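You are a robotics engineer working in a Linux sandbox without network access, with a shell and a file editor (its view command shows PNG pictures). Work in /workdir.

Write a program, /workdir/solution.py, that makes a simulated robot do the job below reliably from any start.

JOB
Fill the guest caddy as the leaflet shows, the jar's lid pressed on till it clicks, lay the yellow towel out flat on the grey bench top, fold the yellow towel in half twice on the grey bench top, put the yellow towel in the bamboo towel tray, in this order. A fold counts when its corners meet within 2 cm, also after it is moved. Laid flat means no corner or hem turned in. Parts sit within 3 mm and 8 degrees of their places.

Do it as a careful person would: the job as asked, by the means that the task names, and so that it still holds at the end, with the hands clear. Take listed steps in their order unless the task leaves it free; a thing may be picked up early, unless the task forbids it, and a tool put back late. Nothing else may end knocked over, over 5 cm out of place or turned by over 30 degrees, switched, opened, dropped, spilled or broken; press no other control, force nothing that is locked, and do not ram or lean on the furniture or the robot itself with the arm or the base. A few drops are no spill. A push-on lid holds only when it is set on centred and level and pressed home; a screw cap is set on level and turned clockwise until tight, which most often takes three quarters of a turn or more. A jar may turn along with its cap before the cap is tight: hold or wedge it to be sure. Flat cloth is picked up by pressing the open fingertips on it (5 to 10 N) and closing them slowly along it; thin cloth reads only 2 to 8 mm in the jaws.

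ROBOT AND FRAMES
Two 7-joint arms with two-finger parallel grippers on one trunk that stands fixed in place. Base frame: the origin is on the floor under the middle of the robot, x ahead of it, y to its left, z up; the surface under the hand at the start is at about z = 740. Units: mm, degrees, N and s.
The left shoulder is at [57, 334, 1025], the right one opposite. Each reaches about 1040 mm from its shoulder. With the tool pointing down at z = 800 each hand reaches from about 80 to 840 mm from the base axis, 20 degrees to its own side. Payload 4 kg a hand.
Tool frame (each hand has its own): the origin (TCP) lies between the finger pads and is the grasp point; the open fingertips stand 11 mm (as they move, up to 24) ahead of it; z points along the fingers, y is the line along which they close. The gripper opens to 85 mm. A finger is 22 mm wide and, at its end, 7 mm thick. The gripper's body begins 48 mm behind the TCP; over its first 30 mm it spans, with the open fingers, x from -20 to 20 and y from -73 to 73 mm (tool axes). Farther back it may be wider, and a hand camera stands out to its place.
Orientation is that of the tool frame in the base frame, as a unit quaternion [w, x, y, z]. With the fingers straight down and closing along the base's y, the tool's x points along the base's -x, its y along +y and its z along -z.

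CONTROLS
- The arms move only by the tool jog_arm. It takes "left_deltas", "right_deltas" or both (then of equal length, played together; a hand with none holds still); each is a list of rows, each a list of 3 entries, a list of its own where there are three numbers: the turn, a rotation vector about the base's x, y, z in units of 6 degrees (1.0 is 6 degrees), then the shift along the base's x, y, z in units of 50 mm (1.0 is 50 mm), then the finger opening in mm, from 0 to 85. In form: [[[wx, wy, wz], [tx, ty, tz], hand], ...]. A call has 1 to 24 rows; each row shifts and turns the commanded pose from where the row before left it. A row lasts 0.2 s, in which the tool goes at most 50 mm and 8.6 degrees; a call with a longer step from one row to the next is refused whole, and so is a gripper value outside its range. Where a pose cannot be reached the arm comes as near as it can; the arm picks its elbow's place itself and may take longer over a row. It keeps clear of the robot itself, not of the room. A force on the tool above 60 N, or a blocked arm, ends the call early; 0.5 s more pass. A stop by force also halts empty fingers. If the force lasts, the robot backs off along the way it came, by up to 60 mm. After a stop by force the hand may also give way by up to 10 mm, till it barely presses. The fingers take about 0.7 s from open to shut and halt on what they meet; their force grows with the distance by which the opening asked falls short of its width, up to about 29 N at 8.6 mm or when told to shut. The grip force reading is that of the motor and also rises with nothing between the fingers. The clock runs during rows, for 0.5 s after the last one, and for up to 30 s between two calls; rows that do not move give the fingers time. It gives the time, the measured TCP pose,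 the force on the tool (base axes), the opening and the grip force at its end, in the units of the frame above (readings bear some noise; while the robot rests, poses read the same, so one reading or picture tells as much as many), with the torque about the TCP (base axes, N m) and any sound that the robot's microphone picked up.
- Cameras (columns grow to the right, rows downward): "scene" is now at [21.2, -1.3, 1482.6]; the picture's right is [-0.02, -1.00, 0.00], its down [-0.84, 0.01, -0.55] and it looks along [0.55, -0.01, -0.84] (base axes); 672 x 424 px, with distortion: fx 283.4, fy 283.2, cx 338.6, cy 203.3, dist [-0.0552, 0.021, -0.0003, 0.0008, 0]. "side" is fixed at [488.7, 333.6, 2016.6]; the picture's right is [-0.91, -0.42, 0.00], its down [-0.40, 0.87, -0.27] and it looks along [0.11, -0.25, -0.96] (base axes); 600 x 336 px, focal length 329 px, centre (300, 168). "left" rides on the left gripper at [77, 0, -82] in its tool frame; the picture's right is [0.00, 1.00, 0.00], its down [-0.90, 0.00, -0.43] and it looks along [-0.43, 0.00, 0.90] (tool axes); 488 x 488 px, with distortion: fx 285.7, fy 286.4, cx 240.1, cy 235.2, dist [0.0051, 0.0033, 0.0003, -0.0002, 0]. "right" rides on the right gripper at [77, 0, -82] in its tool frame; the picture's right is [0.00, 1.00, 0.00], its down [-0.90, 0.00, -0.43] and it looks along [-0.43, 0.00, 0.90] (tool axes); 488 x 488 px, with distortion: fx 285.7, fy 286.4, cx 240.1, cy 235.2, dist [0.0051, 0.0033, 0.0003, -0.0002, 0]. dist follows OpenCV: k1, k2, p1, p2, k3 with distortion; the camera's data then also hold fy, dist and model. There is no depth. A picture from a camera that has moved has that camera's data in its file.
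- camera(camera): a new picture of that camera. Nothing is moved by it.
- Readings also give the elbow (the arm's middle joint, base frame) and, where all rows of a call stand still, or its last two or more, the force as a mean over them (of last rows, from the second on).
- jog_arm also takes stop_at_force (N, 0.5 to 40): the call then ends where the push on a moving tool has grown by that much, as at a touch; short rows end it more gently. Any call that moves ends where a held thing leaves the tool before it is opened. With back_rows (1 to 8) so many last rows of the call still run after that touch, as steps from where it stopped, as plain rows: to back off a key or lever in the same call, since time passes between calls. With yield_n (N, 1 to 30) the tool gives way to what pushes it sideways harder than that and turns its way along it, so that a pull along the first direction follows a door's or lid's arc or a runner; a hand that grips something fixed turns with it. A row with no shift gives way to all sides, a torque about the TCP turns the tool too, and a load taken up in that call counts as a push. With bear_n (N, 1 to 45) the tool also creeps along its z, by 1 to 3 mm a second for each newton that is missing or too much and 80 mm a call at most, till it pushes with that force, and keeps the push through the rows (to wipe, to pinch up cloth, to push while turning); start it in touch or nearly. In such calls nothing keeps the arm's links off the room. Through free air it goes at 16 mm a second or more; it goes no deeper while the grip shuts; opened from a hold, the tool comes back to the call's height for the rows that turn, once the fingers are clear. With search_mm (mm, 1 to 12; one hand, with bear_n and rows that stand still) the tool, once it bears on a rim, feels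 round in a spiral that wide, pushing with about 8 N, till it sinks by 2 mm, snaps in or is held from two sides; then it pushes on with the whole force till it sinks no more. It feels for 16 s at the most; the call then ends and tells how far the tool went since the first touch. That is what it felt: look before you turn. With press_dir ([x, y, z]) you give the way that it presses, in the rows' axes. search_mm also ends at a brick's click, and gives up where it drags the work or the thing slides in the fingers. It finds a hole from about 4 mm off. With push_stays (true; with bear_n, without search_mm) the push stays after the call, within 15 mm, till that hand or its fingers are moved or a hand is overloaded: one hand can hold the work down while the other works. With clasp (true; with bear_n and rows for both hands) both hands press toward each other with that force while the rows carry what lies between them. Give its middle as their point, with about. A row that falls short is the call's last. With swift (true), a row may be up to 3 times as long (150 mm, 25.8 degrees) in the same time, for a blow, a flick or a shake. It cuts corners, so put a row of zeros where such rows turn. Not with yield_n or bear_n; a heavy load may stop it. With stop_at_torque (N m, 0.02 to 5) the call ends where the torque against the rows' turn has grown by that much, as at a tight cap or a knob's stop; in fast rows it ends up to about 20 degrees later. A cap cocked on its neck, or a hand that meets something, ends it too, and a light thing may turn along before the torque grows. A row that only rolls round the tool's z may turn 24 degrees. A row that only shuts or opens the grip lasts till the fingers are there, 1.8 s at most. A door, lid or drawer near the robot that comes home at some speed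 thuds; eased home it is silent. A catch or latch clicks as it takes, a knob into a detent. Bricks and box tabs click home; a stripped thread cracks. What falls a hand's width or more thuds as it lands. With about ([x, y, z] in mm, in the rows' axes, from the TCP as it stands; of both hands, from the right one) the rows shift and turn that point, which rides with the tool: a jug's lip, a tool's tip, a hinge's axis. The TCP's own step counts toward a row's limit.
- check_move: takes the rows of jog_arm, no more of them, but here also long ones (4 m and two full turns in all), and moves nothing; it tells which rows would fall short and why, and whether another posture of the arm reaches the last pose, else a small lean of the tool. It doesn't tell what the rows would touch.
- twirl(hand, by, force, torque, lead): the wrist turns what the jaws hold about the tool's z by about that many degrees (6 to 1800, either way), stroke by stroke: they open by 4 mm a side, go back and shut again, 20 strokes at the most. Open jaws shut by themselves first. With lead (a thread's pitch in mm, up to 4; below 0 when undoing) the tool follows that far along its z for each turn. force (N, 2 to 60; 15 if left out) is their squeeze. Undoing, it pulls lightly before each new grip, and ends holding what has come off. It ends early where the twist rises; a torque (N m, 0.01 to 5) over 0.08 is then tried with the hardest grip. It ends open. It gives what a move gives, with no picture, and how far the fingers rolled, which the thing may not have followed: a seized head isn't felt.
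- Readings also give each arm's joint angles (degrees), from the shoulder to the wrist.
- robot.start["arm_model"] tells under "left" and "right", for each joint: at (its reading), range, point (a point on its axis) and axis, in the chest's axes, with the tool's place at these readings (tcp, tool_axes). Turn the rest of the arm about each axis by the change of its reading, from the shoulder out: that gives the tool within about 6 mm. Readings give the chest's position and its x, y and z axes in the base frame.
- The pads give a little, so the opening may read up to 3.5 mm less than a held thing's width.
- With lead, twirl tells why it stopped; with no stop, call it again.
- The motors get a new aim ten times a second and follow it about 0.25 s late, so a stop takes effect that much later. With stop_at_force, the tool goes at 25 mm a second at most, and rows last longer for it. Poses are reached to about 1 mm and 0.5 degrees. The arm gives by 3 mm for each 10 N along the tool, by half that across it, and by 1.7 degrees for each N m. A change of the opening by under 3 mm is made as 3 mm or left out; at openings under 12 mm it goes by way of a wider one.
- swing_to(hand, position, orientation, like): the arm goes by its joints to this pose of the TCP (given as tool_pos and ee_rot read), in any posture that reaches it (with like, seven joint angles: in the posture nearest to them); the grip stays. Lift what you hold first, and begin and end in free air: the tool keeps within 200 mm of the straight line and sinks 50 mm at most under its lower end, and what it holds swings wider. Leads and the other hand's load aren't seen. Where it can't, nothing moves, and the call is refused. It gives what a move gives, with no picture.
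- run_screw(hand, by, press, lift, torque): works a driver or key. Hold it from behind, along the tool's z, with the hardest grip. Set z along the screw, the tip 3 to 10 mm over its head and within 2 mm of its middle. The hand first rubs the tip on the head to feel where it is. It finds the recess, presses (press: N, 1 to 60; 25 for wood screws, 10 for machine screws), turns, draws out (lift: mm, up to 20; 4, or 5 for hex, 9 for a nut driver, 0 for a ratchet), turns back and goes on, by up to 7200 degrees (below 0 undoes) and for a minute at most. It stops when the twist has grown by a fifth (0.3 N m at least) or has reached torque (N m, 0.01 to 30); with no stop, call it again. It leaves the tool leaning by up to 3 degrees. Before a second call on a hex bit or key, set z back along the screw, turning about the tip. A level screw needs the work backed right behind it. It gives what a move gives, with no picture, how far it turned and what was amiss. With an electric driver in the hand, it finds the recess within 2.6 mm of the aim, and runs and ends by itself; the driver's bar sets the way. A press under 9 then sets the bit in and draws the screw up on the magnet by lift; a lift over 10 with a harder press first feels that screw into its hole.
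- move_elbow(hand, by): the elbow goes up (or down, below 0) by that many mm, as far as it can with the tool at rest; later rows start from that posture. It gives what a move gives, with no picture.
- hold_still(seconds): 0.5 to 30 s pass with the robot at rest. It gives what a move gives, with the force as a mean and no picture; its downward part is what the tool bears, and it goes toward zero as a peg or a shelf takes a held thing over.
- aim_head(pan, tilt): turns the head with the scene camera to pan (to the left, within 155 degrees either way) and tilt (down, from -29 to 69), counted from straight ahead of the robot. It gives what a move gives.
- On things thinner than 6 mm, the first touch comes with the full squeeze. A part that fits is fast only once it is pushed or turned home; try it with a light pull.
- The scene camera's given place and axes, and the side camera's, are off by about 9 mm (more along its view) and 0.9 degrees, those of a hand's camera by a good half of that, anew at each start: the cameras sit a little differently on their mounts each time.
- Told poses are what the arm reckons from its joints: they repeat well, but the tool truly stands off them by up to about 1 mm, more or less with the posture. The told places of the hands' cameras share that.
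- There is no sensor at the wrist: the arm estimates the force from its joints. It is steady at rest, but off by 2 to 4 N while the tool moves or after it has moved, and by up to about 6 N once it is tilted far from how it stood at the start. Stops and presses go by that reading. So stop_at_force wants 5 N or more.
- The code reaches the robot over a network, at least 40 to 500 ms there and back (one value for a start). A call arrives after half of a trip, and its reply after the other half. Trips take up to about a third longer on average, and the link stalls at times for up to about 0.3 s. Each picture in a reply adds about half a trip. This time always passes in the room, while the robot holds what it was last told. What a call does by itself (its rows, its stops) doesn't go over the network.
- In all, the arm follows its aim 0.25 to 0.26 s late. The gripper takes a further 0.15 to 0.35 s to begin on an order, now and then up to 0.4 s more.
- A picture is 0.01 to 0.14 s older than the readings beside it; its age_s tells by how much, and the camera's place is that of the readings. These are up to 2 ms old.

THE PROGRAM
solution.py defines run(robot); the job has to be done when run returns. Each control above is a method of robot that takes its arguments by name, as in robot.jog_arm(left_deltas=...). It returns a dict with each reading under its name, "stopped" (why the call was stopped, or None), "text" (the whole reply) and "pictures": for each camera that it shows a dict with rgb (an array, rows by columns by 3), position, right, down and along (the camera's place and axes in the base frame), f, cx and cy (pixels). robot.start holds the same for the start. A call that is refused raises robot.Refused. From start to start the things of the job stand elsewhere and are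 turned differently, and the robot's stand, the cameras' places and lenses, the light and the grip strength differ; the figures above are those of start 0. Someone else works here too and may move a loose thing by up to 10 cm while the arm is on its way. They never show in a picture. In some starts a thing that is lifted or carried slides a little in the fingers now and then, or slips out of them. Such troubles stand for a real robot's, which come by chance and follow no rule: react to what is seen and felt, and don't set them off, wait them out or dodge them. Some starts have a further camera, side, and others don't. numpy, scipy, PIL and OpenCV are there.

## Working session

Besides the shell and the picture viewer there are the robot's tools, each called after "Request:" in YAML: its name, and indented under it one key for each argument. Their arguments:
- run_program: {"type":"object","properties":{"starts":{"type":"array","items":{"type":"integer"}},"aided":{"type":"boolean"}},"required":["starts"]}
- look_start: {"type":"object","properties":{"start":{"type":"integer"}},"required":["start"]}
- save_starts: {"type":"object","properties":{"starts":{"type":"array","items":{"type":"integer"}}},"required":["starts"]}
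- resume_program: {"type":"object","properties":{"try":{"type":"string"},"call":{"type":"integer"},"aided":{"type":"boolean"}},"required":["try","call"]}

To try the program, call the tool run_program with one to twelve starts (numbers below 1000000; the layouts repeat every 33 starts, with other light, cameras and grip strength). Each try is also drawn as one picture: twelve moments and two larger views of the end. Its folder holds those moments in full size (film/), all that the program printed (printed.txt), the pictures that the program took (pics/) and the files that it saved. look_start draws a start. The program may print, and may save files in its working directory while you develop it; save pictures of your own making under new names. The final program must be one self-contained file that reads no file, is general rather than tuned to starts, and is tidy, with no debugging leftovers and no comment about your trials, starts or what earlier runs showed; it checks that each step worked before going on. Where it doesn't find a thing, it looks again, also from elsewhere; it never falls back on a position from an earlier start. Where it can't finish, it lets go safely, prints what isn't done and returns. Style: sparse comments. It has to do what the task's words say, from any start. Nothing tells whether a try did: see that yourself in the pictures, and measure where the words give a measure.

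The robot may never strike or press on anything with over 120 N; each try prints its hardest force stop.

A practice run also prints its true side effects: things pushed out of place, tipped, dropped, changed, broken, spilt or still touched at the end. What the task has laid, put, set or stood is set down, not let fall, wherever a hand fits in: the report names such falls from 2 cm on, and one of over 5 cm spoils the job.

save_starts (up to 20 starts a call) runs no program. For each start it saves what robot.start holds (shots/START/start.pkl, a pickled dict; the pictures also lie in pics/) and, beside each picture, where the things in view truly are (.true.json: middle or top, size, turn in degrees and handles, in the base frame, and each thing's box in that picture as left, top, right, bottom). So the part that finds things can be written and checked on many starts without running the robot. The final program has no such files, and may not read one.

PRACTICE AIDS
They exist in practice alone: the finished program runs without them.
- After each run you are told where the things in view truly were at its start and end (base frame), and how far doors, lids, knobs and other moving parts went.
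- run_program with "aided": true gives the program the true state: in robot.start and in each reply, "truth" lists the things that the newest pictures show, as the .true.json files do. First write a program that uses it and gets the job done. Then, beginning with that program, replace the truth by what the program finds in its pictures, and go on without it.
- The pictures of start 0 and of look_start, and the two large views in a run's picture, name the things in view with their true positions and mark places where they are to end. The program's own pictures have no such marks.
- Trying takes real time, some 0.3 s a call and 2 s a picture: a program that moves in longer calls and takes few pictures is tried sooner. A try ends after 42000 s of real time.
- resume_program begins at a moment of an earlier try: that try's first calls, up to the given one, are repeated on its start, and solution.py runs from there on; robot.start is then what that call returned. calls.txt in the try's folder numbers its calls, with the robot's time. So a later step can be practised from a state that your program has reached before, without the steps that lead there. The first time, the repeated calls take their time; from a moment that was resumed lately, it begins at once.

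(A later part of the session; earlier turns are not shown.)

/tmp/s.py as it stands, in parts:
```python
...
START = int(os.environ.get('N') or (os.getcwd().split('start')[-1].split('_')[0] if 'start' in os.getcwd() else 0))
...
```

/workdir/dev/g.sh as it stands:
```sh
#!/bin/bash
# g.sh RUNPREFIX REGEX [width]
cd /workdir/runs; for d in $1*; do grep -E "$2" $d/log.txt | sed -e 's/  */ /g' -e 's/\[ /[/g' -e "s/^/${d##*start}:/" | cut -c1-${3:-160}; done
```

Request:
run_program:
  starts: [99,102,106,111,115,116,123,127,129,131,118,120]
  aided: true

```text
start 99: the program ran to its end; ended at 561 s after 232 calls; force stops 0; side effects: none; picture: runs/048_start99/film.png
truly, at the start (base frame, mm): walnut guest caddy middle [597.0, 142.0, 753.0], turned -128.0 degrees; green shampoo bottle middle [738.0, 417.0, 786.0], turned -87.0 degrees; yellow conditioner bottle middle [733.0, 507.0, 786.0], turned -87.0 degrees; blue shower gel bottle middle [740.0, 372.0, 786.0], turned -87.0 degrees; pink body milk bottle middle [735.0, 462.0, 786.0], turned -87.0 degrees; cotton pad jar middle [667.0, 501.0, 769.0], turned -173.0 degrees; white tumbler middle [669.0, 388.0, 785.0], turned -87.0 degrees; guest soap dish middle [532.0, 464.0, 754.0], turned -87.0 degrees; lavender soap bar middle [597.0, 475.0, 758.0], turned -87.0 degrees; wooden jar lid middle [599.0, 385.0, 754.0], turned -87.0 degrees; yellow towel middle [638.0, -74.0, 762.0], its own corners [[625.0, 11.0, 743.0], [557.0, -100.0, 752.0], [550.0, -215.0, 747.0], [670.0, 14.0, 776.0]], 25% lying open; grey bench top top [600.0, -10.0, 740.0], turned -90.0 degrees; bamboo towel tray top [630.0, -450.0, 746.0], turned -90.0 degrees; cream toiletries tray middle [632.0, 432.0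, 746.0], turned -87.0 degrees; bamboo towel tray middle [630.0, -450.0, 754.0], turned -90.0 degrees
truly, at the end (base frame, mm): walnut guest caddy middle [596.0, 142.0, 753.0], turned -127.0 degrees; green shampoo bottle middle [685.0, 147.0, 788.0], turned 53.0 degrees; yellow conditioner bottle middle [664.0, 115.0, 788.0], turned -125.0 degrees; blue shower gel bottle middle [640.0, 84.0, 788.0], turned -64.0 degrees; pink body milk bottle middle [616.0, 52.0, 788.0], turned -89.0 degrees; cotton pad jar middle [626.0, 169.0, 771.0], turned 120.0 degrees; white tumbler middle [669.0, 388.0, 785.0], turned -87.0 degrees; guest soap dish middle [532.0, 464.0, 754.0], turned -87.0 degrees; lavender soap bar middle [597.0, 475.0, 758.0], turned -87.0 degrees; wooden jar lid middle [599.0, 385.0, 754.0], turned -87.0 degrees; yellow towel middle [638.0, -74.0, 762.0], its own corners [[625.0, 11.0, 743.0], [557.0, -100.0, 752.0], [550.0, -215.0, 747.0], [670.0, 14.0, 776.0]], 25% lying open; grey bench top top [600.0, -10.0, 740.0], turned -90.0 degrees; bamboo towel tray top [630.0, -450.0, 746.0], turned -90.0 degrees; guest caddy leaflet middle [891.0, 176.0, 873.0], turned -90.0 degrees; cream toiletries tray middle [632.0, 432.0, 746.0], turned -87.0 degrees; bamboo towel tray middle [630.0, -450.0, 754.0], turned -90.0 degrees
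^^^^
  File "solution.py", line 2003, in _logged
    if r.get('time_s', 0) > CAP: raise RuntimeError('time cap')
                                 ^^^^^^^^^^^^^^^^^^^^^^^^^^^^^^
RuntimeError: time cap

start 102: the program ran to its end; ended at 567 s after 229 calls; force stops 0; side effects: none; picture: runs/048_start102/film.png
truly, at the start (base frame, mm): walnut guest caddy middle [503.0, 121.0, 753.0], turned -66.0 degrees; green shampoo bottle middle [734.0, 358.0, 786.0], turned -88.0 degrees; yellow conditioner bottle middle [731.0, 448.0, 786.0], turned -88.0 degrees; blue shower gel bottle middle [735.0, 313.0, 786.0], turned -88.0 degrees; pink body milk bottle middle [732.0, 403.0, 786.0], turned -88.0 degrees; cotton pad jar middle [673.0, 402.0, 769.0], turned -17.0 degrees; white tumbler middle [665.0, 331.0, 785.0], turned -88.0 degrees; guest soap dish middle [529.0, 410.0, 754.0], turned -88.0 degrees; lavender soap bar middle [595.0, 419.0, 758.0], turned -88.0 degrees; wooden jar lid middle [595.0, 329.0, 754.0], turned -88.0 degrees; yellow towel middle [712.0, -177.0, 762.0], its own corners [[684.0, -70.0, 744.0], [633.0, -192.0, 748.0], [611.0, -315.0, 744.0], [739.0, -98.0, 785.0]], 26% lying open; grey bench top top [600.0, -60.0, 740.0], turned -90.0 degrees; bamboo towel tray top [630.0, -500.0, 746.0], turned -90.0 degrees; cream toiletries tray middle [628.0, 375.0, 746.0], turned -88.0 degrees
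truly, at the end (base frame, mm): walnut guest caddy middle [501.0, 126.0, 753.0], turned -68.0 degrees; green shampoo bottle middle [545.0, 207.0, 788.0], turned -79.0 degrees; yellow conditioner bottle middle [558.0, 169.0, 788.0], turned -68.0 degrees; blue shower gel bottle middle [574.0, 133.0, 788.0], turned -111.0 degrees; pink body milk bottle middle [755.0, 348.0, 765.0], turned -86.0 degrees; cotton pad jar middle [673.0, 402.0, 769.0], turned -17.0 degrees; white tumbler middle [664.0, 330.0, 785.0], turned -88.0 degrees; guest soap dish middle [529.0, 410.0, 754.0], turned -88.0 degrees; lavender soap bar middle [595.0, 419.0, 758.0], turned -88.0 degrees; wooden jar lid middle [595.0, 329.0, 754.0], turned -88.0 degrees; yellow towel middle [712.0, -177.0, 762.0], its own corners [[684.0, -70.0, 744.0], [633.0, -192.0, 748.0], [611.0, -315.0, 744.0], [739.0, -98.0, 785.0]], 26% lying open; grey bench top top [600.0, -60.0, 740.0], turned -90.0 degrees; bamboo towel tray top [630.0, -500.0, 746.0], turned -90.0 degrees; cream toiletries tray middle [628.0, 375.0, 746.0], turned -88.0 degrees; guest caddy leaflet middle [888.0, 131.0, 873.0], turned -89.0 degrees; bamboo towel tray middle [630.0, -500.0, 754.0], turned -90.0 degrees
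^^^^
  File "solution.py", line 2003, in _logged
    if r.get('time_s', 0) > CAP: raise RuntimeError('time cap')
                                 ^^^^^^^^^^^^^^^^^^^^^^^^^^^^^^
RuntimeError: time cap

start 106: the program ran to its end; ended at 532 s after 252 calls; force stops 0; side effects: none; picture: runs/048_start106/film.png
truly, at the start (base frame, mm): walnut guest caddy middle [608.0, 111.0, 753.0], turned -171.0 degrees; green shampoo bottle middle [742.0, 424.0, 786.0], turned -90.0 degrees; yellow conditioner bottle middle [742.0, 514.0, 786.0], turned -90.0 degrees; blue shower gel bottle middle [741.0, 379.0, 786.0], turned -90.0 degrees; pink body milk bottle middle [742.0, 469.0, 786.0], turned -90.0 degrees; cotton pad jar middle [672.0, 495.0, 769.0], turned -90.0 degrees; white tumbler middle [671.0, 400.0, 785.0], turned -90.0 degrees; guest soap dish middle [539.0, 484.0, 754.0], turned -90.0 degrees; lavender soap bar middle [605.0, 490.0, 758.0], turned -90.0 degrees; wooden jar lid middle [601.0, 400.0, 754.0], turned -90.0 degrees; yellow towel middle [739.0, -125.0, 763.0], its own corners [[710.0, -19.0, 752.0], [660.0, -134.0, 752.0], [640.0, -254.0, 747.0], [772.0, -46.0, 780.0]], 26% lying open; grey bench top top [600.0, -10.0, 740.0], turned -90.0 degrees; bamboo towel tray top [630.0, -450.0, 746.0], turned -90.0 degrees; cream toiletries tray middle [637.0, 445.0, 746.0], turned -90.0 degrees; guest caddy leaflet middle [890.0, 190.0, 873.0], turned -90.0 degrees
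truly, at the end (base frame, mm): walnut guest caddy middle [608.0, 110.0, 753.0], turned -171.0 degrees; green shampoo bottle middle [679.0, 51.0, 788.0], turned -155.0 degrees; yellow conditioner bottle middle [639.0, 45.0, 788.0], turned -171.0 degrees; blue shower gel bottle middle [601.0, 38.0, 788.0], turned -96.0 degrees; pink body milk bottle middle [561.0, 32.0, 788.0], turned -98.0 degrees; cotton pad jar middle [650.0, 109.0, 771.0], turned -85.0 degrees; white tumbler middle [571.0, 96.0, 787.0], turned -81.0 degrees; guest soap dish middle [598.0, 169.0, 756.0], turned -171.0 degrees; lavender soap bar middle [605.0, 490.0, 758.0], turned -90.0 degrees; wooden jar lid middle [650.0, 109.0, 796.0], turned -96.0 degrees; yellow towel middle [739.0, -125.0, 763.0], its own corners [[710.0, -19.0, 752.0], [660.0, -134.0, 752.0], [640.0, -254.0, 747.0], [772.0, -46.0, 780.0]], 26% lying open; grey bench top top [600.0, -10.0, 740.0], turned -90.0 degrees; bamboo towel tray top [630.0, -450.0, 746.0], turned -90.0 degrees; bamboo towel tray middle [630.0, -450.0, 754.0], turned -90.0 degrees; guest caddy leaflet middle [890.0, 190.0, 873.0], turned -90.0 degrees

start 111: the program ran to its end; ended at 565 s after 248 calls; force stops 0; side effects: none; picture: runs/048_start111/film.png
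truly, at the start (base frame, mm): walnut guest caddy middle [607.0, 97.0, 753.0], turned -125.0 degrees; green shampoo bottle middle [727.0, 360.0, 786.0], turned -88.0 degrees; yellow conditioner bottle middle [724.0, 450.0, 786.0], turned -88.0 degrees; blue shower gel bottle middle [729.0, 315.0, 786.0], turned -88.0 degrees; pink body milk bottle middle [725.0, 405.0, 786.0], turned -88.0 degrees; cotton pad jar middle [654.0, 427.0, 769.0], turned -88.0 degrees; white tumbler middle [658.0, 332.0, 785.0], turned -88.0 degrees; guest soap dish middle [522.0, 410.0, 754.0], turned -88.0 degrees; lavender soap bar middle [588.0, 420.0, 758.0], turned -88.0 degrees; wooden jar lid middle [588.0, 330.0, 754.0], turned -88.0 degrees; yellow towel middle [692.0, -171.0, 763.0], its own corners [[646.0, -72.0, 744.0], [621.0, -200.0, 746.0], [619.0, -315.0, 746.0], [708.0, -84.0, 789.0]], 25% lying open; grey bench top top [600.0, -60.0, 740.0], turned -90.0 degrees; bamboo towel tray top [630.0, -500.0, 746.0], turned -90.0 degrees; cream toiletries tray middle [621.0, 376.0, 746.0], turned -88.0 degrees; guest caddy leaflet middle [888.0, 132.0, 873.0], turned -93.0 degrees; bamboo towel tray middle [630.0, -500.0, 754.0], turned -90.0 degrees
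truly, at the end (base frame, mm): walnut guest caddy middle [607.0, 97.0, 753.0], turned -125.0 degrees; green shampoo bottle middle [698.0, 106.0, 788.0], turned -121.0 degrees; yellow conditioner bottle middle [676.0, 74.0, 788.0], turned -123.0 degrees; blue shower gel bottle middle [653.0, 41.0, 788.0], turned -61.0 degrees; pink body milk bottle middle [631.0, 8.0, 788.0], turned -87.0 degrees; cotton pad jar middle [636.0, 126.0, 771.0], turned -137.0 degrees; white tumbler middle [764.0, 238.0, 765.0], turned 22.0 degrees; guest soap dish middle [522.0, 410.0, 754.0], turned -88.0 degrees; lavender soap bar middle [588.0, 420.0, 758.0], turned -88.0 degrees; wooden jar lid middle [588.0, 330.0, 754.0], turned -88.0 degrees; yellow towel middle [692.0, -171.0, 763.0], its own corners [[646.0, -72.0, 744.0], [621.0, -200.0, 746.0], [619.0, -315.0, 746.0], [708.0, -84.0, 789.0]], 25% lying open; grey bench top top [600.0, -60.0, 740.0], turned -90.0 degrees; bamboo towel tray top [630.0, -500.0, 746.0], turned -90.0 degrees; cream toiletries tray middle [621.0, 376.0, 746.0], turned -88.0 degrees; guest caddy leaflet middle [888.0, 132.0, 873.0], turned -93.0 degrees; bamboo towel tray middle [630.0, -500.0, 754.0], turned -90.0 degrees
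^^^^
  File "solution.py", line 2003, in _logged
    if r.get('time_s', 0) > CAP: raise RuntimeError('time cap')
                                 ^^^^^^^^^^^^^^^^^^^^^^^^^^^^^^
RuntimeError: time cap

start 115: the program ran to its end; ended at 327 s after 100 calls; force stops 0; side effects: none; picture: runs/048_start115/film.png
truly, at the start (base frame, mm): walnut guest caddy middle [661.0, 36.0, 753.0], turned -7.0 degrees; green shampoo bottle middle [775.0, 300.0, 786.0], turned -90.0 degrees; yellow conditioner bottle middle [775.0, 390.0, 786.0], turned -90.0 degrees; blue shower gel bottle middle [775.0, 255.0, 786.0], turned -90.0 degrees; pink body milk bottle middle [775.0, 345.0, 786.0], turned -90.0 degrees; cotton pad jar middle [705.0, 370.0, 769.0], turned -90.0 degrees; white tumbler middle [705.0, 275.0, 785.0], turned -90.0 degrees; guest soap dish middle [572.0, 358.0, 754.0], turned -90.0 degrees; lavender soap bar middle [638.0, 365.0, 758.0], turned -90.0 degrees; wooden jar lid middle [635.0, 275.0, 754.0], turned -90.0 degrees; yellow towel middle [690.0, -209.0, 761.0], its own corners [[676.0, -97.0, 746.0], [591.0, -193.0, 759.0], [571.0, -324.0, 746.0], [766.0, -149.0, 763.0]], 26% lying open; grey bench top top [650.0, -110.0, 740.0], turned -90.0 degrees; bamboo towel tray top [680.0, -550.0, 746.0], turned -90.0 degrees; cream toiletries tray middle [670.0, 320.0, 746.0], turned -90.0 degrees
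truly, at the end (base frame, mm): walnut guest caddy middle [661.0, 36.0, 753.0], turned -7.0 degrees; green shampoo bottle middle [775.0, 300.0, 786.0], turned -90.0 degrees; yellow conditioner bottle middle [775.0, 390.0, 786.0], turned -90.0 degrees; blue shower gel bottle middle [775.0, 255.0, 786.0], turned -90.0 degrees; pink body milk bottle middle [775.0, 345.0, 786.0], turned -90.0 degrees; cotton pad jar middle [705.0, 370.0, 769.0], turned -90.0 degrees; white tumbler middle [705.0, 275.0, 785.0], turned -90.0 degrees; guest soap dish middle [572.0, 358.0, 754.0], turned -90.0 degrees; lavender soap bar middle [638.0, 365.0, 758.0], turned -90.0 degrees; wooden jar lid middle [635.0, 275.0, 754.0], turned -90.0 degrees; yellow towel middle [690.0, -209.0, 761.0], its own corners [[676.0, -97.0, 746.0], [591.0, -193.0, 759.0], [571.0, -324.0, 746.0], [766.0, -149.0, 763.0]], 26% lying open; grey bench top top [650.0, -110.0, 740.0], turned -90.0 degrees; bamboo towel tray top [680.0, -550.0, 746.0], turned -90.0 degrees; bamboo towel tray middle [680.0, -550.0, 754.0], turned -90.0 degrees; guest caddy leaflet middle [935.0, 103.0, 873.0], turned -90.0 degrees

start 116: the program ran to its end; ended at 417 s after 234 calls; force stops 0; side effects: none; picture: runs/048_start116/film.png
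truly, at the start (base frame, mm): walnut guest caddy middle [551.0, 49.0, 753.0], turned 47.0 degrees; green shampoo bottle middle [725.0, 300.0, 786.0], turned -90.0 degrees; yellow conditioner bottle middle [725.0, 390.0, 786.0], turned -90.0 degrees; blue shower gel bottle middle [725.0, 255.0, 786.0], turned -90.0 degrees; pink body milk bottle middle [725.0, 345.0, 786.0], turned -90.0 degrees; cotton pad jar middle [653.0, 348.0, 769.0], turned 110.0 degrees; white tumbler middle [655.0, 275.0, 785.0], turned -90.0 degrees; guest soap dish middle [522.0, 358.0, 754.0], turned -90.0 degrees; lavender soap bar middle [588.0, 365.0, 758.0], turned -90.0 degrees; wooden jar lid middle [585.0, 275.0, 754.0], turned -90.0 degrees; yellow towel middle [618.0, -215.0, 763.0], its own corners [[589.0, -106.0, 745.0], [543.0, -225.0, 748.0], [525.0, -352.0, 748.0], [639.0, -129.0, 785.0]], 25% lying open; grey bench top top [600.0, -110.0, 740.0], turned -90.0 degrees; bamboo towel tray top [630.0, -550.0, 746.0], turned -90.0 degrees; cream toiletries tray middle [620.0, 320.0, 746.0], turned -90.0 degrees; guest caddy leaflet middle [886.0, 88.0, 873.0], turned -87.0 degrees
truly, at the end (base frame, mm): walnut guest caddy middle [551.0, 49.0, 753.0], turned 47.0 degrees; green shampoo bottle middle [460.0, 53.0, 788.0], turned 3.0 degrees; yellow conditioner bottle middle [486.0, 83.0, 788.0], turned -118.0 degrees; blue shower gel bottle middle [513.0, 111.0, 788.0], turned -58.0 degrees; pink body milk bottle middle [541.0, 141.0, 788.0], turned -88.0 degrees; cotton pad jar middle [517.0, 26.0, 771.0], turned 112.0 degrees; white tumbler middle [573.0, 84.0, 787.0], turned -88.0 degrees; guest soap dish middle [522.0, 358.0, 754.0], turned -90.0 degrees; lavender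 soap bar middle [588.0, 365.0, 758.0], turned -90.0 degrees; wooden jar lid middle [689.0, 289.0, 754.0], turned 32.0 degrees; yellow towel middle [618.0, -215.0, 763.0], its own corners [[589.0, -106.0, 745.0], [543.0, -225.0, 748.0], [525.0, -352.0, 748.0], [639.0, -129.0, 785.0]], 25% lying open; grey bench top top [600.0, -110.0, 740.0], turned -90.0 degrees; bamboo towel tray top [630.0, -550.0, 746.0], turned -90.0 degrees; bamboo towel tray middle [630.0, -550.0, 754.0], turned -90.0 degrees; guest caddy leaflet middle [886.0, 88.0, 873.0], turned -87.0 degrees; cream toiletries tray middle [620.0, 320.0, 746.0], turned -90.0 degrees

start 123: the program ran to its end; ended at 451 s after 223 calls; force stops 0; side effects: none; picture: runs/048_start123/film.png
truly, at the start (base frame, mm): walnut guest caddy middle [612.0, 196.0, 753.0], turned 156.0 degrees; green shampoo bottle middle [722.0, 460.0, 786.0], turned -94.0 degrees; yellow conditioner bottle middle [729.0, 549.0, 786.0], turned -94.0 degrees; blue shower gel bottle middle [719.0, 415.0, 786.0], turned -94.0 degrees; pink body milk bottle middle [725.0, 504.0, 786.0], turned -94.0 degrees; cotton pad jar middle [657.0, 534.0, 769.0], turned -94.0 degrees; white tumbler middle [651.0, 439.0, 785.0], turned -94.0 degrees; guest soap dish middle [524.0, 531.0, 754.0], turned -94.0 degrees; lavender soap bar middle [590.0, 534.0, 758.0], turned -94.0 degrees; wooden jar lid middle [581.0, 444.0, 754.0], turned -94.0 degrees; yellow towel middle [595.0, -55.0, 762.0], its own corners [[536.0, 37.0, 745.0], [525.0, -99.0, 756.0], [544.0, -215.0, 744.0], [601.0, 28.0, 771.0]], 26% lying open; grey bench top top [600.0, 40.0, 740.0], turned -90.0 degrees; bamboo towel tray top [630.0,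 -400.0, 746.0], turned -90.0 degrees; cream toiletries tray middle [619.0, 487.0, 746.0], turned -94.0 degrees; guest caddy leaflet middle [893.0, 298.0, 873.0], turned -91.0 degrees
truly, at the end (base frame, mm): walnut guest caddy middle [612.0, 196.0, 753.0], turned 156.0 degrees; green shampoo bottle middle [639.0, 109.0, 788.0], turned -103.0 degrees; yellow conditioner bottle middle [602.0, 125.0, 788.0], turned -179.0 degrees; blue shower gel bottle middle [565.0, 141.0, 788.0], turned -117.0 degrees; pink body milk bottle middle [529.0, 156.0, 788.0], turned -13.0 degrees; cotton pad jar middle [646.0, 173.0, 771.0], turned -104.0 degrees; white tumbler middle [573.0, 205.0, 787.0], turned -89.0 degrees; guest soap dish middle [637.0, 251.0, 756.0], turned 156.0 degrees; lavender soap bar middle [637.0, 252.0, 765.0], turned -24.0 degrees; wooden jar lid middle [646.0, 173.0, 796.0], turned -104.0 degrees; yellow towel middle [595.0, -55.0, 762.0], its own corners [[536.0, 37.0, 745.0], [525.0, -99.0, 756.0], [544.0, -215.0, 744.0], [601.0, 28.0, 771.0]], 26% lying open; grey bench top top [600.0, 40.0, 740.0], turned -90.0 degrees; bamboo towel tray top [630.0, -400.0, 746.0], turned -90.0 degrees; guest caddy leaflet middle [893.0, 298.0, 873.0], turned -91.0 degrees; cream toiletries tray middle [619.0, 487.0, 746.0], turned -94.0 degrees; bamboo towel tray middle [630.0, -400.0, 754.0], turned -90.0 degrees

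start 127: the program ran to its end; ended at 356 s after 219 calls; force stops 0; side effects: none; picture: runs/048_start127/film.png
truly, at the start (base frame, mm): walnut guest caddy middle [597.0, 126.0, 753.0], turned -162.0 degrees; green shampoo bottle middle [733.0, 356.0, 786.0], turned -94.0 degrees; yellow conditioner bottle middle [739.0, 446.0, 786.0], turned -94.0 degrees; blue shower gel bottle middle [730.0, 311.0, 786.0], turned -94.0 degrees; pink body milk bottle middle [736.0, 401.0, 786.0], turned -94.0 degrees; cotton pad jar middle [668.0, 431.0, 769.0], turned -94.0 degrees; white tumbler middle [661.0, 336.0, 785.0], turned -94.0 degrees; guest soap dish middle [535.0, 429.0, 754.0], turned -94.0 degrees; lavender soap bar middle [601.0, 431.0, 758.0], turned -94.0 degrees; wooden jar lid middle [591.0, 342.0, 754.0], turned -94.0 degrees; yellow towel middle [642.0, -145.0, 762.0], its own corners [[629.0, -34.0, 743.0], [558.0, -147.0, 747.0], [532.0, -267.0, 747.0], [682.0, -56.0, 778.0]], 26% lying open; grey bench top top [600.0, -60.0, 740.0], turned -90.0 degrees; bamboo towel tray top [630.0, -500.0, 746.0], turned -90.0 degrees; bamboo towel tray middle [630.0, -500.0, 754.0], turned -90.0 degrees; cream toiletries tray middle [630.0, 384.0, 746.0], turned -94.0 degrees
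truly, at the end (base frame, mm): walnut guest caddy middle [598.0, 126.0, 753.0], turned -162.0 degrees; green shampoo bottle middle [677.0, 77.0, 788.0], turned -168.0 degrees; yellow conditioner bottle middle [638.0, 66.0, 788.0], turned -167.0 degrees; blue shower gel bottle middle [601.0, 53.0, 788.0], turned -93.0 degrees; pink body milk bottle middle [562.0, 41.0, 788.0], turned -108.0 degrees; cotton pad jar middle [639.0, 130.0, 771.0], turned -62.0 degrees; white tumbler middle [563.0, 105.0, 787.0], turned -92.0 degrees; guest soap dish middle [580.0, 183.0, 756.0], turned -163.0 degrees; lavender soap bar middle [581.0, 184.0, 765.0], turned -162.0 degrees; wooden jar lid middle [639.0, 130.0, 796.0], turned -91.0 degrees; yellow towel middle [642.0, -145.0, 762.0], its own corners [[629.0, -34.0, 743.0], [558.0, -147.0, 747.0], [532.0, -267.0, 747.0], [682.0, -56.0, 778.0]], 26% lying open; grey bench top top [600.0, -60.0, 740.0], turned -90.0 degrees; bamboo towel tray top [630.0, -500.0, 746.0], turned -90.0 degrees; guest caddy leaflet middle [890.0, 140.0, 873.0], turned -90.0 degrees; cream toiletries tray middle [630.0, 384.0, 746.0], turned -94.0 degrees; bamboo towel tray middle [630.0, -500.0, 754.0], turned -90.0 degrees

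start 129: the program ran to its end; ended at 458 s after 188 calls; force stops 0; side effects: none; picture: runs/048_start129/film.png
truly, at the start (base frame, mm): walnut guest caddy middle [524.0, 247.0, 753.0], turned -49.0 degrees; green shampoo bottle middle [725.0, 500.0, 786.0], turned -90.0 degrees; yellow conditioner bottle middle [725.0, 590.0, 786.0], turned -90.0 degrees; blue shower gel bottle middle [725.0, 455.0, 786.0], turned -90.0 degrees; pink body milk bottle middle [725.0, 545.0, 786.0], turned -90.0 degrees; cotton pad jar middle [658.0, 582.0, 769.0], turned -144.0 degrees; white tumbler middle [655.0, 475.0, 785.0], turned -90.0 degrees; guest soap dish middle [522.0, 558.0, 754.0], turned -90.0 degrees; lavender soap bar middle [588.0, 565.0, 758.0], turned -90.0 degrees; wooden jar lid middle [585.0, 475.0, 754.0], turned -90.0 degrees; yellow towel middle [623.0, -9.0, 761.0], its own corners [[597.0, 97.0, 745.0], [530.0, -27.0, 782.0], [521.0, -131.0, 745.0], [658.0, 84.0, 759.0]], 26% lying open; grey bench top top [600.0, 90.0, 740.0], turned -90.0 degrees; bamboo towel tray top [630.0, -350.0, 746.0], turned -90.0 degrees; bamboo towel tray middle [630.0, -350.0, 754.0], turned -90.0 degrees; cream toiletries tray middle [620.0, 520.0, 746.0], turned -90.0 degrees
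truly, at the end (base frame, mm): walnut guest caddy middle [524.0, 247.0, 753.0], turned -49.0 degrees; green shampoo bottle middle [537.0, 339.0, 788.0], turned -77.0 degrees; yellow conditioner bottle middle [564.0, 308.0, 788.0], turned -48.0 degrees; blue shower gel bottle middle [346.0, 427.0, 754.0], turned -20.0 degrees; pink body milk bottle middle [725.0, 545.0, 786.0], turned -90.0 degrees; cotton pad jar middle [658.0, 582.0, 769.0], turned -144.0 degrees; white tumbler middle [655.0, 475.0, 785.0], turned -90.0 degrees; guest soap dish middle [522.0, 558.0, 754.0], turned -90.0 degrees; lavender soap bar middle [588.0, 565.0, 758.0], turned -90.0 degrees; wooden jar lid middle [585.0, 475.0, 754.0], turned -90.0 degrees; yellow towel middle [623.0, -9.0, 761.0], its own corners [[597.0, 97.0, 745.0], [530.0, -27.0, 782.0], [521.0, -131.0, 745.0], [658.0, 84.0, 759.0]], 26% lying open; grey bench top top [600.0, 90.0, 740.0], turned -90.0 degrees; bamboo towel tray top [630.0, -350.0, 746.0], turned -90.0 degrees; bamboo towel tray middle [630.0, -350.0, 754.0], turned -90.0 degrees; guest caddy leaflet middle [885.0, 322.0, 873.0], turned -87.0 degrees; cream toiletries tray middle [620.0, 520.0, 746.0], turned -90.0 degrees

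start 131: the program ran to its end; ended at 331 s after 200 calls; force stops 0; side effects: none; picture: runs/048_start131/film.png
truly, at the start (base frame, mm): walnut guest caddy middle [568.0, 220.0, 753.0], turned 15.0 degrees; green shampoo bottle middle [722.0, 507.0, 786.0], turned -92.0 degrees; yellow conditioner bottle middle [725.0, 597.0, 786.0], turned -92.0 degrees; blue shower gel bottle middle [721.0, 462.0, 786.0], turned -92.0 degrees; pink body milk bottle middle [724.0, 552.0, 786.0], turned -92.0 degrees; cotton pad jar middle [654.0, 579.0, 769.0], turned -92.0 degrees; white tumbler middle [652.0, 484.0, 785.0], turned -92.0 degrees; guest soap dish middle [521.0, 571.0, 754.0], turned -92.0 degrees; lavender soap bar middle [587.0, 576.0, 758.0], turned -92.0 degrees; wooden jar lid middle [582.0, 486.0, 754.0], turned -92.0 degrees; yellow towel middle [644.0, 2.0, 763.0], its own corners [[642.0, 108.0, 743.0], [565.0, 6.0, 752.0], [513.0, -101.0, 745.0], [714.0, 50.0, 767.0]], 25% lying open; grey bench top top [600.0, 90.0, 740.0], turned -90.0 degrees; bamboo towel tray top [630.0, -350.0, 746.0], turned -90.0 degrees; bathroom door middle [-200.0, 778.0, 999.0], turned to 0.0 degrees (shut 0.0, open 100.0); bamboo towel tray middle [630.0, -350.0, 754.0], turned -90.0 degrees
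truly, at the end (base frame, mm): walnut guest caddy middle [568.0, 220.0, 753.0], turned 15.0 degrees; green shampoo bottle middle [492.0, 271.0, 788.0], turned -31.0 degrees; yellow conditioner bottle middle [530.0, 282.0, 788.0], turned -133.0 degrees; blue shower gel bottle middle [569.0, 292.0, 788.0], turned -91.0 degrees; pink body milk bottle middle [607.0, 303.0, 788.0], turned -92.0 degrees; cotton pad jar middle [528.0, 217.0, 771.0], turned -91.0 degrees; white tumbler middle [604.0, 238.0, 787.0], turned -92.0 degrees; guest soap dish middle [584.0, 161.0, 756.0], turned 15.0 degrees; lavender soap bar middle [583.0, 163.0, 765.0], turned -165.0 degrees; wooden jar lid middle [528.0, 217.0, 796.0], turned -92.0 degrees; yellow towel middle [644.0, 2.0, 763.0], its own corners [[642.0, 108.0, 743.0], [565.0, 6.0, 752.0], [513.0, -101.0, 745.0], [714.0, 50.0, 767.0]], 25% lying open; grey bench top top [600.0, 90.0, 740.0], turned -90.0 degrees; bamboo towel tray top [630.0, -350.0, 746.0], turned -90.0 degrees; guest caddy leaflet middle [892.0, 293.0, 873.0], turned -88.0 degrees; cream toiletries tray middle [618.0, 530.0, 746.0], turned -92.0 degrees; bamboo towel tray middle [630.0, -350.0, 754.0], turned -90.0 degrees
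truly, parts that move: bathroom door turns from 0 (shut) to 100 (open) degrees: 0 at the start, 0 to 0 on the way, 0 at the end

start 118: the program ran to its end; ended at 382 s after 192 calls; force stops 0; side effects: none; picture: runs/048_start118/film.png
truly, at the start (base frame, mm): walnut guest caddy middle [569.0, 148.0, 753.0], turned -85.0 degrees; green shampoo bottle middle [738.0, 399.0, 786.0], turned -89.0 degrees; yellow conditioner bottle middle [736.0, 489.0, 786.0], turned -89.0 degrees; blue shower gel bottle middle [739.0, 354.0, 786.0], turned -89.0 degrees; pink body milk bottle middle [737.0, 444.0, 786.0], turned -89.0 degrees; cotton pad jar middle [667.0, 468.0, 769.0], turned -89.0 degrees; white tumbler middle [669.0, 373.0, 785.0], turned -89.0 degrees; guest soap dish middle [534.0, 453.0, 754.0], turned -89.0 degrees; lavender soap bar middle [600.0, 462.0, 758.0], turned -89.0 degrees; wooden jar lid middle [599.0, 372.0, 754.0], turned -89.0 degrees; yellow towel middle [655.0, -97.0, 762.0], its own corners [[647.0, 17.0, 746.0], [574.0, -94.0, 752.0], [529.0, -202.0, 748.0], [718.0, -38.0, 757.0]], 26% lying open; grey bench top top [600.0, -10.0, 740.0], turned -90.0 degrees; bamboo towel tray top [630.0, -450.0, 746.0], turned -90.0 degrees; cream toiletries tray middle [633.0, 417.0, 746.0], turned -89.0 degrees; bamboo towel tray middle [630.0, -450.0, 754.0], turned -90.0 degrees
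truly, at the end (base frame, mm): walnut guest caddy middle [569.0, 148.0, 753.0], turned -85.0 degrees; green shampoo bottle middle [634.0, 213.0, 788.0], turned -97.0 degrees; yellow conditioner bottle middle [638.0, 173.0, 788.0], turned -85.0 degrees; blue shower gel bottle middle [641.0, 133.0, 788.0], turned -22.0 degrees; pink body milk bottle middle [644.0, 94.0, 788.0], turned -86.0 degrees; cotton pad jar middle [575.0, 188.0, 771.0], turned -100.0 degrees; white tumbler middle [581.0, 109.0, 787.0], turned -99.0 degrees; guest soap dish middle [510.0, 143.0, 756.0], turned -85.0 degrees; lavender soap bar middle [510.0, 143.0, 765.0], turned -85.0 degrees; wooden jar lid middle [575.0, 188.0, 796.0], turned -84.0 degrees; yellow towel middle [655.0, -97.0, 762.0], its own corners [[647.0, 17.0, 746.0], [574.0, -94.0, 752.0], [529.0, -202.0, 748.0], [718.0, -38.0, 757.0]], 26% lying open; grey bench top top [600.0, -10.0, 740.0], turned -90.0 degrees; bamboo towel tray top [630.0, -450.0, 746.0], turned -90.0 degrees; cream toiletries tray middle [633.0, 417.0, 746.0], turned -89.0 degrees; guest caddy leaflet middle [900.0, 198.0, 873.0], turned -90.0 degrees; bamboo towel tray middle [630.0, -450.0, 754.0], turned -90.0 degrees

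start 120: the program ran to its end; ended at 347 s after 208 calls; force stops 0; side effects: none; picture: runs/048_start120/film.png
truly, at the start (base frame, mm): walnut guest caddy middle [596.0, 176.0, 753.0], turned 21.0 degrees; green shampoo bottle middle [737.0, 404.0, 786.0], turned -90.0 degrees; yellow conditioner bottle middle [737.0, 494.0, 786.0], turned -90.0 degrees; blue shower gel bottle middle [736.0, 359.0, 786.0], turned -90.0 degrees; pink body milk bottle middle [737.0, 449.0, 786.0], turned -90.0 degrees; cotton pad jar middle [667.0, 474.0, 769.0], turned -90.0 degrees; white tumbler middle [666.0, 379.0, 785.0], turned -90.0 degrees; guest soap dish middle [534.0, 463.0, 754.0], turned -90.0 degrees; lavender soap bar middle [600.0, 470.0, 758.0], turned -90.0 degrees; wooden jar lid middle [596.0, 380.0, 754.0], turned -90.0 degrees; yellow towel middle [635.0, -93.0, 763.0], its own corners [[594.0, 7.0, 745.0], [560.0, -117.0, 746.0], [547.0, -231.0, 747.0], [657.0, -11.0, 796.0]], 26% lying open; grey bench top top [600.0, -10.0, 740.0], turned -90.0 degrees; bamboo towel tray top [630.0, -450.0, 746.0], turned -90.0 degrees; cream toiletries tray middle [632.0, 424.0, 746.0], turned -90.0 degrees
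truly, at the end (base frame, mm): walnut guest caddy middle [597.0, 175.0, 753.0], turned 21.0 degrees; green shampoo bottle middle [516.0, 219.0, 788.0], turned -25.0 degrees; yellow conditioner bottle middle [553.0, 234.0, 788.0], turned -145.0 degrees; blue shower gel bottle middle [590.0, 247.0, 788.0], turned -85.0 degrees; pink body milk bottle middle [628.0, 262.0, 788.0], turned -102.0 degrees; cotton pad jar middle [558.0, 168.0, 771.0], turned -85.0 degrees; white tumbler middle [632.0, 197.0, 787.0], turned -100.0 degrees; guest soap dish middle [617.0, 119.0, 756.0], turned 21.0 degrees; lavender soap bar middle [618.0, 119.0, 765.0], turned -160.0 degrees; wooden jar lid middle [558.0, 168.0, 796.0], turned -83.0 degrees; yellow towel middle [635.0, -93.0, 763.0], its own corners [[594.0, 7.0, 745.0], [560.0, -117.0, 746.0], [547.0, -231.0, 747.0], [657.0, -11.0, 796.0]], 26% lying open; bamboo towel tray top [630.0, -450.0, 746.0], turned -90.0 degrees; guest caddy leaflet middle [890.0, 190.0, 873.0], turned -90.0 degrees; cream toiletries tray middle [632.0, 424.0, 746.0], turned -90.0 degrees; bamboo towel tray middle [630.0, -450.0, 754.0], turned -90.0 degrees
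```

```bash
cd /workdir; dev/g.sh 048 "SCORE|GAVE|Trouble|INJECT|> press more|left the tool|leant|true bench|> bench" 150 | sed -e 's/ > //' | uniq -c | sed 's/^ *1 //'
```

```text
102:true bench 210.0 510.0 {'front': 200.0, 'left': 506.0, 'z': 740.0}
102:bench {'front': 200.0, 'left': 509.0, 'z': 740.0}
102:Trouble the green bottle does not go in
102:INJECTED drop
102:Trouble dropped
102:Trouble the pink bottle was missed
102:Trouble there is no way to take the pink bottle
102:Trouble the pink bottle was missed
106:true bench 210.0 560.0 {'front': 218.0, 'left': 560.0, 'z': 740.0}
106:bench {'front': 218.0, 'left': 560.0, 'z': 740.0}
106:INJECTED drop
106:Trouble dropped
      5 106:Trouble there is no way to take the soap
106:GAVE UP there is no way to take the soap
106:SCORE caddy t 530.8 [('soap', array([-56.5, -315.8, -6. ]), 0, 81.0)]
111:true bench 210.0 510.0 {'front': 203.0, 'left': 512.0, 'z': 740.0}
111:bench {'front': 203.0, 'left': 509.0, 'z': 740.0}
111:INJECTED drop
111:Trouble dropped
111:Trouble the left hand cannot look at [603. -181. 760.]
111:Trouble the tumbler is not where it was
115:true bench 260.0 460.0 {'front': 257.0, 'left': 461.0, 'z': 740.0}
115:bench {'front': 257.0, 'left': 458.0, 'z': 740.0}
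      5 115:Trouble the green bottle is not where it was
115:GAVE UP the green bottle is not where it was
115:SCORE caddy t 324.8 [('green bottle', array([141. , 205.9, -1.9]), 0, 0), ('yellow bottle', array([90. , 295.3, -1.9]), 0, 0), ('blue bottle', arr
116:true bench 210.0 460.0 {'front': 212.0, 'left': 455.0, 'z': 740.0}
116:bench {'front': 212.0, 'left': 458.0, 'z': 740.0}
116:INJECTED drop
116:Trouble dropped
116:Trouble the lid was missed
116:Trouble the lid is not where it was
116:Trouble the lid was missed
116:Trouble there is no way to take the lid
116:GAVE UP there is no way to take the lid
116:SCORE caddy t 416.6 [('lid', array([309.6, 54.8, -41.7]), 180, 0), ('soap dish', array([206.2, 291.9, -2.3]), 0, 43.0), ('soap', array([256.3, 248
118:true bench 210.0 560.0 {'front': 218.0, 'left': 557.0, 'z': 740.0}
118:bench {'front': 218.0, 'left': 560.0, 'z': 740.0}
118:SCORE caddy t 380.7 all in
120:true bench 210.0 560.0 {'front': 203.0, 'left': 557.0, 'z': 740.0}
120:bench {'front': 203.0, 'left': 557.0, 'z': 740.0}
120:Trouble the lid was missed
120:SCORE caddy t 346.8 all in
123:true bench 210.0 610.0 {'front': 224.0, 'left': 611.0, 'z': 740.0}
123:Trouble the caddy does not keep its place from picture to picture
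123:bench {'front': 224.0, 'left': 611.0, 'z': 740.0}
123:INJECTED drop
123:Trouble dropped
123:SCORE caddy t 450.1 all in
127:true bench 210.0 510.0 {'front': 218.0, 'left': 506.0, 'z': 740.0}
127:bench {'front': 218.0, 'left': 509.0, 'z': 740.0}
127:#176 jog_a t=281.9 w=956 l [591.6 300.3 875. ] j[-2 40 -10 83 8 58 122] F[-0.8 0.4 1.1] o24.9 stopped in row 6 (left hand): the held thing left th
127:INJECTED drop
127:Trouble dropped
127:SCORE caddy t 355.7 all in
129:true bench 210.0 660.0 {'front': 215.0, 'left': 659.0, 'z': 740.0}
129:bench {'front': 215.0, 'left': 659.0, 'z': 740.0}
129:INJECTED drop
129:Trouble dropped
      4 129:Trouble the blue bottle was missed
129:GAVE UP the blue bottle was missed
129:SCORE caddy t 457.5 [('blue bottle', array([-272.6, -86.2, -33.8]), 90, 0), ('pink bottle', array([-153. , 277.2, -1.9]), 0, 0), ('jar', array([-1
131:true bench 210.0 660.0 {'front': 212.0, 'left': 668.0, 'z': 740.0}
131:bench {'front': 212.0, 'left': 659.0, 'z': 740.0}
131:SCORE caddy t 329.9 all in
99:true bench 210.0 560.0 {'front': 197.0, 'left': 566.0, 'z': 740.0}
99:bench {'front': 197.0, 'left': 560.0, 'z': 740.0}
99:INJECTED drop
99:Trouble dropped
99:Trouble the green bottle is not where it was
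99:Trouble the green bottle was not found
```

```bash
cd /workdir; cat > dev/s.sh <<'E'
#!/bin/bash
# s.sh RUN START REGEX [from] [count] [width]
grep -E "$3" /workdir/runs/$1_start$2/log.txt | sed -e 's/  */ /g' -e 's/\[ /[/g' -e 's/^ > //' -e 's/ bottle//' -e 's/tilt 0 //' -e 's/ w=[0-9]*//' -e 's/stopped in row \([0-9]*\) ([a-z]* hand): the force on the tool changed.*/STOP/' | tail -n +${4:-1} | head -n ${5:-30} | cut -c1-${6:-150}
E
chmod +x dev/s.sh; dev/s.sh 048 115 "calib|survey green|plan|hover|level|free" 1 12; echo; dev/s.sh 048 106 "soap |Trouble" 8 14; echo; dev/s.sh 048 102 "calib|green|> caddy" 1 28; echo; dev/s.sh 048 123 "calib|find" 1 6; dev/s.sh 048 120 " lid" 1 8
```

```text
calibration caddy [661. 37. 753.] yaw -6.1 q 0.93 0.79 0.99 err [0. 1. 0.] | [5.6 3.5 -8.7 -0.3 0.1 -0.6]
calibration caddy [661.9 36.2 753. ] yaw -7.1 q 0.95 0.78 0.98 err [0.9 0.2 0. ] | [-5.3 -0.6 -0.3 -0.3 -0.1 0.3]
survey green [774.5 301.6 785.9] q 0.86 0.32 1.00 err [-0.5 1.6 -0.1] |
plan green (4.5, 0.0, (0, 0, 73), 'pitch', 12, 'yaw', -180, 159, 10)
hover green [0. 0. 785.9] q 0.00 0.00 0.00 err [-775. -300. -0.1] | [-774.5 -301.6 0. ]
level green [774.4 300.8 785.9] q 0.93 0.33 1.00 err [-0.6 0.8 -0.1] | [0. 0. 1.]
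free green [774.6 300.9 786. ] q 0.91 0.33 1.00 err [-0.4 0.9 0. ] | [-0. -0. 1.]
level green [774.5 300.7 785.9] q 0.91 0.33 1.00 err [-0.5 0.7 -0.1] | [0. 0. 1.]
free green [774.5 300.8 786.3] q 0.94 0.33 1.00 err [-0.5 0.8 0.3] | [-0. -0. 1.]
plan green (4.6, 0.0, (0, 0, 73), 'pitch', 12, 'yaw', -180, 159, 10)
hover green [0. 0. 785.9] q 0.00 0.00 0.00 err [-775. -300. -0.1] | [-774.5 -300.7 0. ]
level green [774.3 300.6 785.9] q 0.93 0.30 1.00 err [-0.7 0.6 -0.1] | [0. 0. 1.]

gauge wide soap dish [597.9 169.1 848.3] yaw 10.0 q 0.79 0.87 0.50 err [-1.1 0.1 0.3] | [-0.3 1. -0.5] [-0. -2.1 -0.7]
insert soap dish [-0.2 0. 0.2] [0.6 2.6 -0.6] True
placed soap dish [597.6 168.7 756.3] yaw -170.6 q 0.91 0.92 1.00 err [-0.4 -0.3 0.3] | [0.4 0.5 0. ]
plan soap None
Trouble there is no way to take the soap
level soap [604.7 490. 758. ] yaw 89.6 q 0.89 1.00 1.00 err [-0.3 -0. 0. ] | [0. 0. 1.]
free soap [604.5 489.7 759.6] yaw 89.5 q 0.93 0.99 1.00 err [-0.5 -0.3 1.6] | [0.1 -0. 1. ]
level soap [604.3 490.6 758. ] yaw 88.9 q 0.85 0.97 1.00 err [-0.7 0.6 0. ] | [0. 0. 1.]
free soap [604.3 490.7 757.8] yaw 88.9 q 0.89 0.97 1.00 err [-0.7 0.7 -0.2] | [-0.1 -0. 1. ]
plan soap None
Trouble there is no way to take the soap
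level soap [604.7 490.5 758. ] yaw 89.7 q 0.88 0.99 1.00 err [-0.3 0.5 0. ] | [0. 0. 1.]
free soap [604.2 489.6 760.5] yaw 89.9 q 0.94 0.99 1.00 err [-0.8 -0.4 2.5] | [0.1 -0. 1. ]
level soap [604.3 490.3 758. ] yaw 89.2 q 0.83 0.97 1.00 err [-0.7 0.3 0. ] | [0. 0. 1.]

calibration caddy [503.1 121.9 753. ] yaw -66.2 q 0.95 0.83 0.99 err [0.1 0.9 0. ] | [7.2 3.9 1.8 -0.1 -0.5 0.3]
calibration caddy [503. 122.7 753. ] yaw -66.3 q 0.92 0.92 0.99 err [-0. 1.7 0. ] | [1.2 -0.7 4. 0.4 -0.3 0.8]
survey green [733.6 357.4 785.9] q 0.91 0.38 1.00 err [-0.4 -0.6 -0.1] |
plan green (1.9, 0.0, (0, 0, 48), 'pitch', 0, 'yaw', 60, 69, 0)
hover green [734.6 357.9 785.9] q 0.95 0.35 1.00 err [0.6 -0.1 -0.1] | [1. 0.5 0. ]
grip green 27.6 [0.2 0.2 0.2]
gauge green [543.5 205.3 879.4] q 0.64 0.01 0.56 err [-0.5 0.3 14.4] tilt 1 | [-0. -0.2 0.1] [-0. 0. -0.]
gauge wide green [545. 206.9 872.1] q 0.75 0.14 0.62 err [1. 1.9 7.1] tilt 1 | [2.7 -1. 7.1] [-0. 7. -0.]
caddy caddy [503.1 121.9 753. ] yaw -66.2 q 0.89 0.67 0.66 err [0.1 0.9 0. ] | [-0.1 -0. 0. ] 0.89 [-0.1 -0. 0. ]
insert green [0. -0.8 14.2] [-1.5 1.3 -0.9] True
search green [0.7 -0.7 13.9] [-2.1 3.2 8.6]
gauge green [543.7 204.2 881.3] q 0.62 0.05 0.57 err [-0.3 -0.8 14.3] tilt 1 | [0.5 -0.6 -0.6] [0.1 -0.1 0. ]
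gauge wide green [544.2 204.8 877. ] q 0.45 0.12 0.60 err [0.2 -0.2 10. ] tilt 1 | [2.9 -0.7 3.6] [-0.1 4.5 0.1]
caddy caddy [503.3 122.5 753. ] yaw -66.5 q 0.91 0.67 0.66 err [0.3 0.5 0. ] | [0.3 0.5 0. ] 0.91 [0.3 0.6 0. ]
insert green [-0.7 -0.5 14.7] [-1.9 -1.3 1.1] True
search green [-0.1 -1.1 14.4] [-1.2 0.2 4.8]
gauge green [543.4 205.4 879.3] q 0.57 0.03 0.55 err [0.4 -0.6 17.3] | [0. -0. -0.] [-0.1 -0.2 0. ]
gauge wide green [542. 204.2 876.7] q 0.66 0.09 0.61 err [-1. -1.8 14.7] | [3.7 0.9 2.5] [-0.2 2.6 0.1]
caddy caddy [503.1 123.3 753. ] yaw -66.8 q 0.93 0.66 0.66 err [0.1 0.3 0. ] | [-0.3 0.9 0. ] 0.92 [-0.3 0.9 0. ]
insert green [0.2 0. 18.2] [-1.1 -1.1 0.5] True
search green [0.1 -0.4 17.9] [-1.7 0.1 8.4]
gauge green [544.5 207. 879.7] q 0.63 0.00 0.55 err [0.5 -0. 17.7] | [-1.3 -0.3 0.4] [-0. -0.6 -0. ]
gauge wide green [543. 205.5 875.9] q 0.66 0.05 0.62 err [-1. -1.5 13.9] | [3. 0.6 4.1] [-0. 2.8 0. ]
caddy caddy [503. 125.2 753. ] yaw -67.4 q 0.87 0.67 0.67 err [0. 0.2 0. ] | [-0.1 1.8 0. ] 0.88 [-0.1 1.9 0. ]
insert green [-0.5 0. 17.8] [-2.3 0. -2.1] True
search green [1.1 -0.3 17.7] [-4.4 0.1 7.3]
Trouble the green does not go in
level green [736.7 357.7 785.9] q 0.94 0.31 1.00 err [0.7 -0.3 -0.1] | [0. 0. 1.]

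find caddy [605.5 194.5 762.3] yaw 155.7 q 0.92 0.87 1.00 err [-6.5 -1.5 9.3] |
calibration caddy [611.2 198.5 753. ] yaw 154.5 q 0.54 0.83 0.97 err [-0.8 2.5 0. ] | [4.2 0.8 9.2 -0. -1.1 0.6]
find caddy [605.5 194.8 762.1] yaw 155.7 q 0.91 0.87 1.00 err [-6.5 -1.2 9.1] |
calibration caddy [613.3 197.6 753. ] yaw 155.6 q 0.82 0.81 0.97 err [1.3 1.6 0. ] | [0.8 -0.3 11. -0.6 -0.2 -0.1]
calibration caddy [612.3 196.9 753. ] yaw 156.3 q 0.87 0.88 0.98 err [0.3 0.9 0. ] | [0.2 -0.6 4.6 -0.2 -0. 0.2]
survey lid [595.9 379.5 754.5] q 0.71 0.95 1.00 err [-0.1 -0.5 0.5] |
plan lid (0.8, 0.0, (0, 0, 12.5), 'pitch', 0, 'yaw', 150, 156, 0)
hover lid [595.7 379.1 754.5] q 0.96 0.93 1.00 err [-0.3 -0.9 0.5] | [-0.2 -0.4 0. ]
grip lid 0.0 [0.4 -0.1 0.4]
Trouble the lid was missed
level lid [659.2 366.4 748.5] q 0.78 0.92 1.00 err [4.2 0.4 -5.5] | [0. 0. 1.]
free lid [658.1 365.6 752. ] q 0.87 0.92 1.00 err [3.1 -0.4 -2. ] | [0.1 0.1 1. ]
level lid [655. 365.8 754.5] q 0.87 0.97 1.00 err [-0. -0.2 0.5] | [0. 0. 1.]
```

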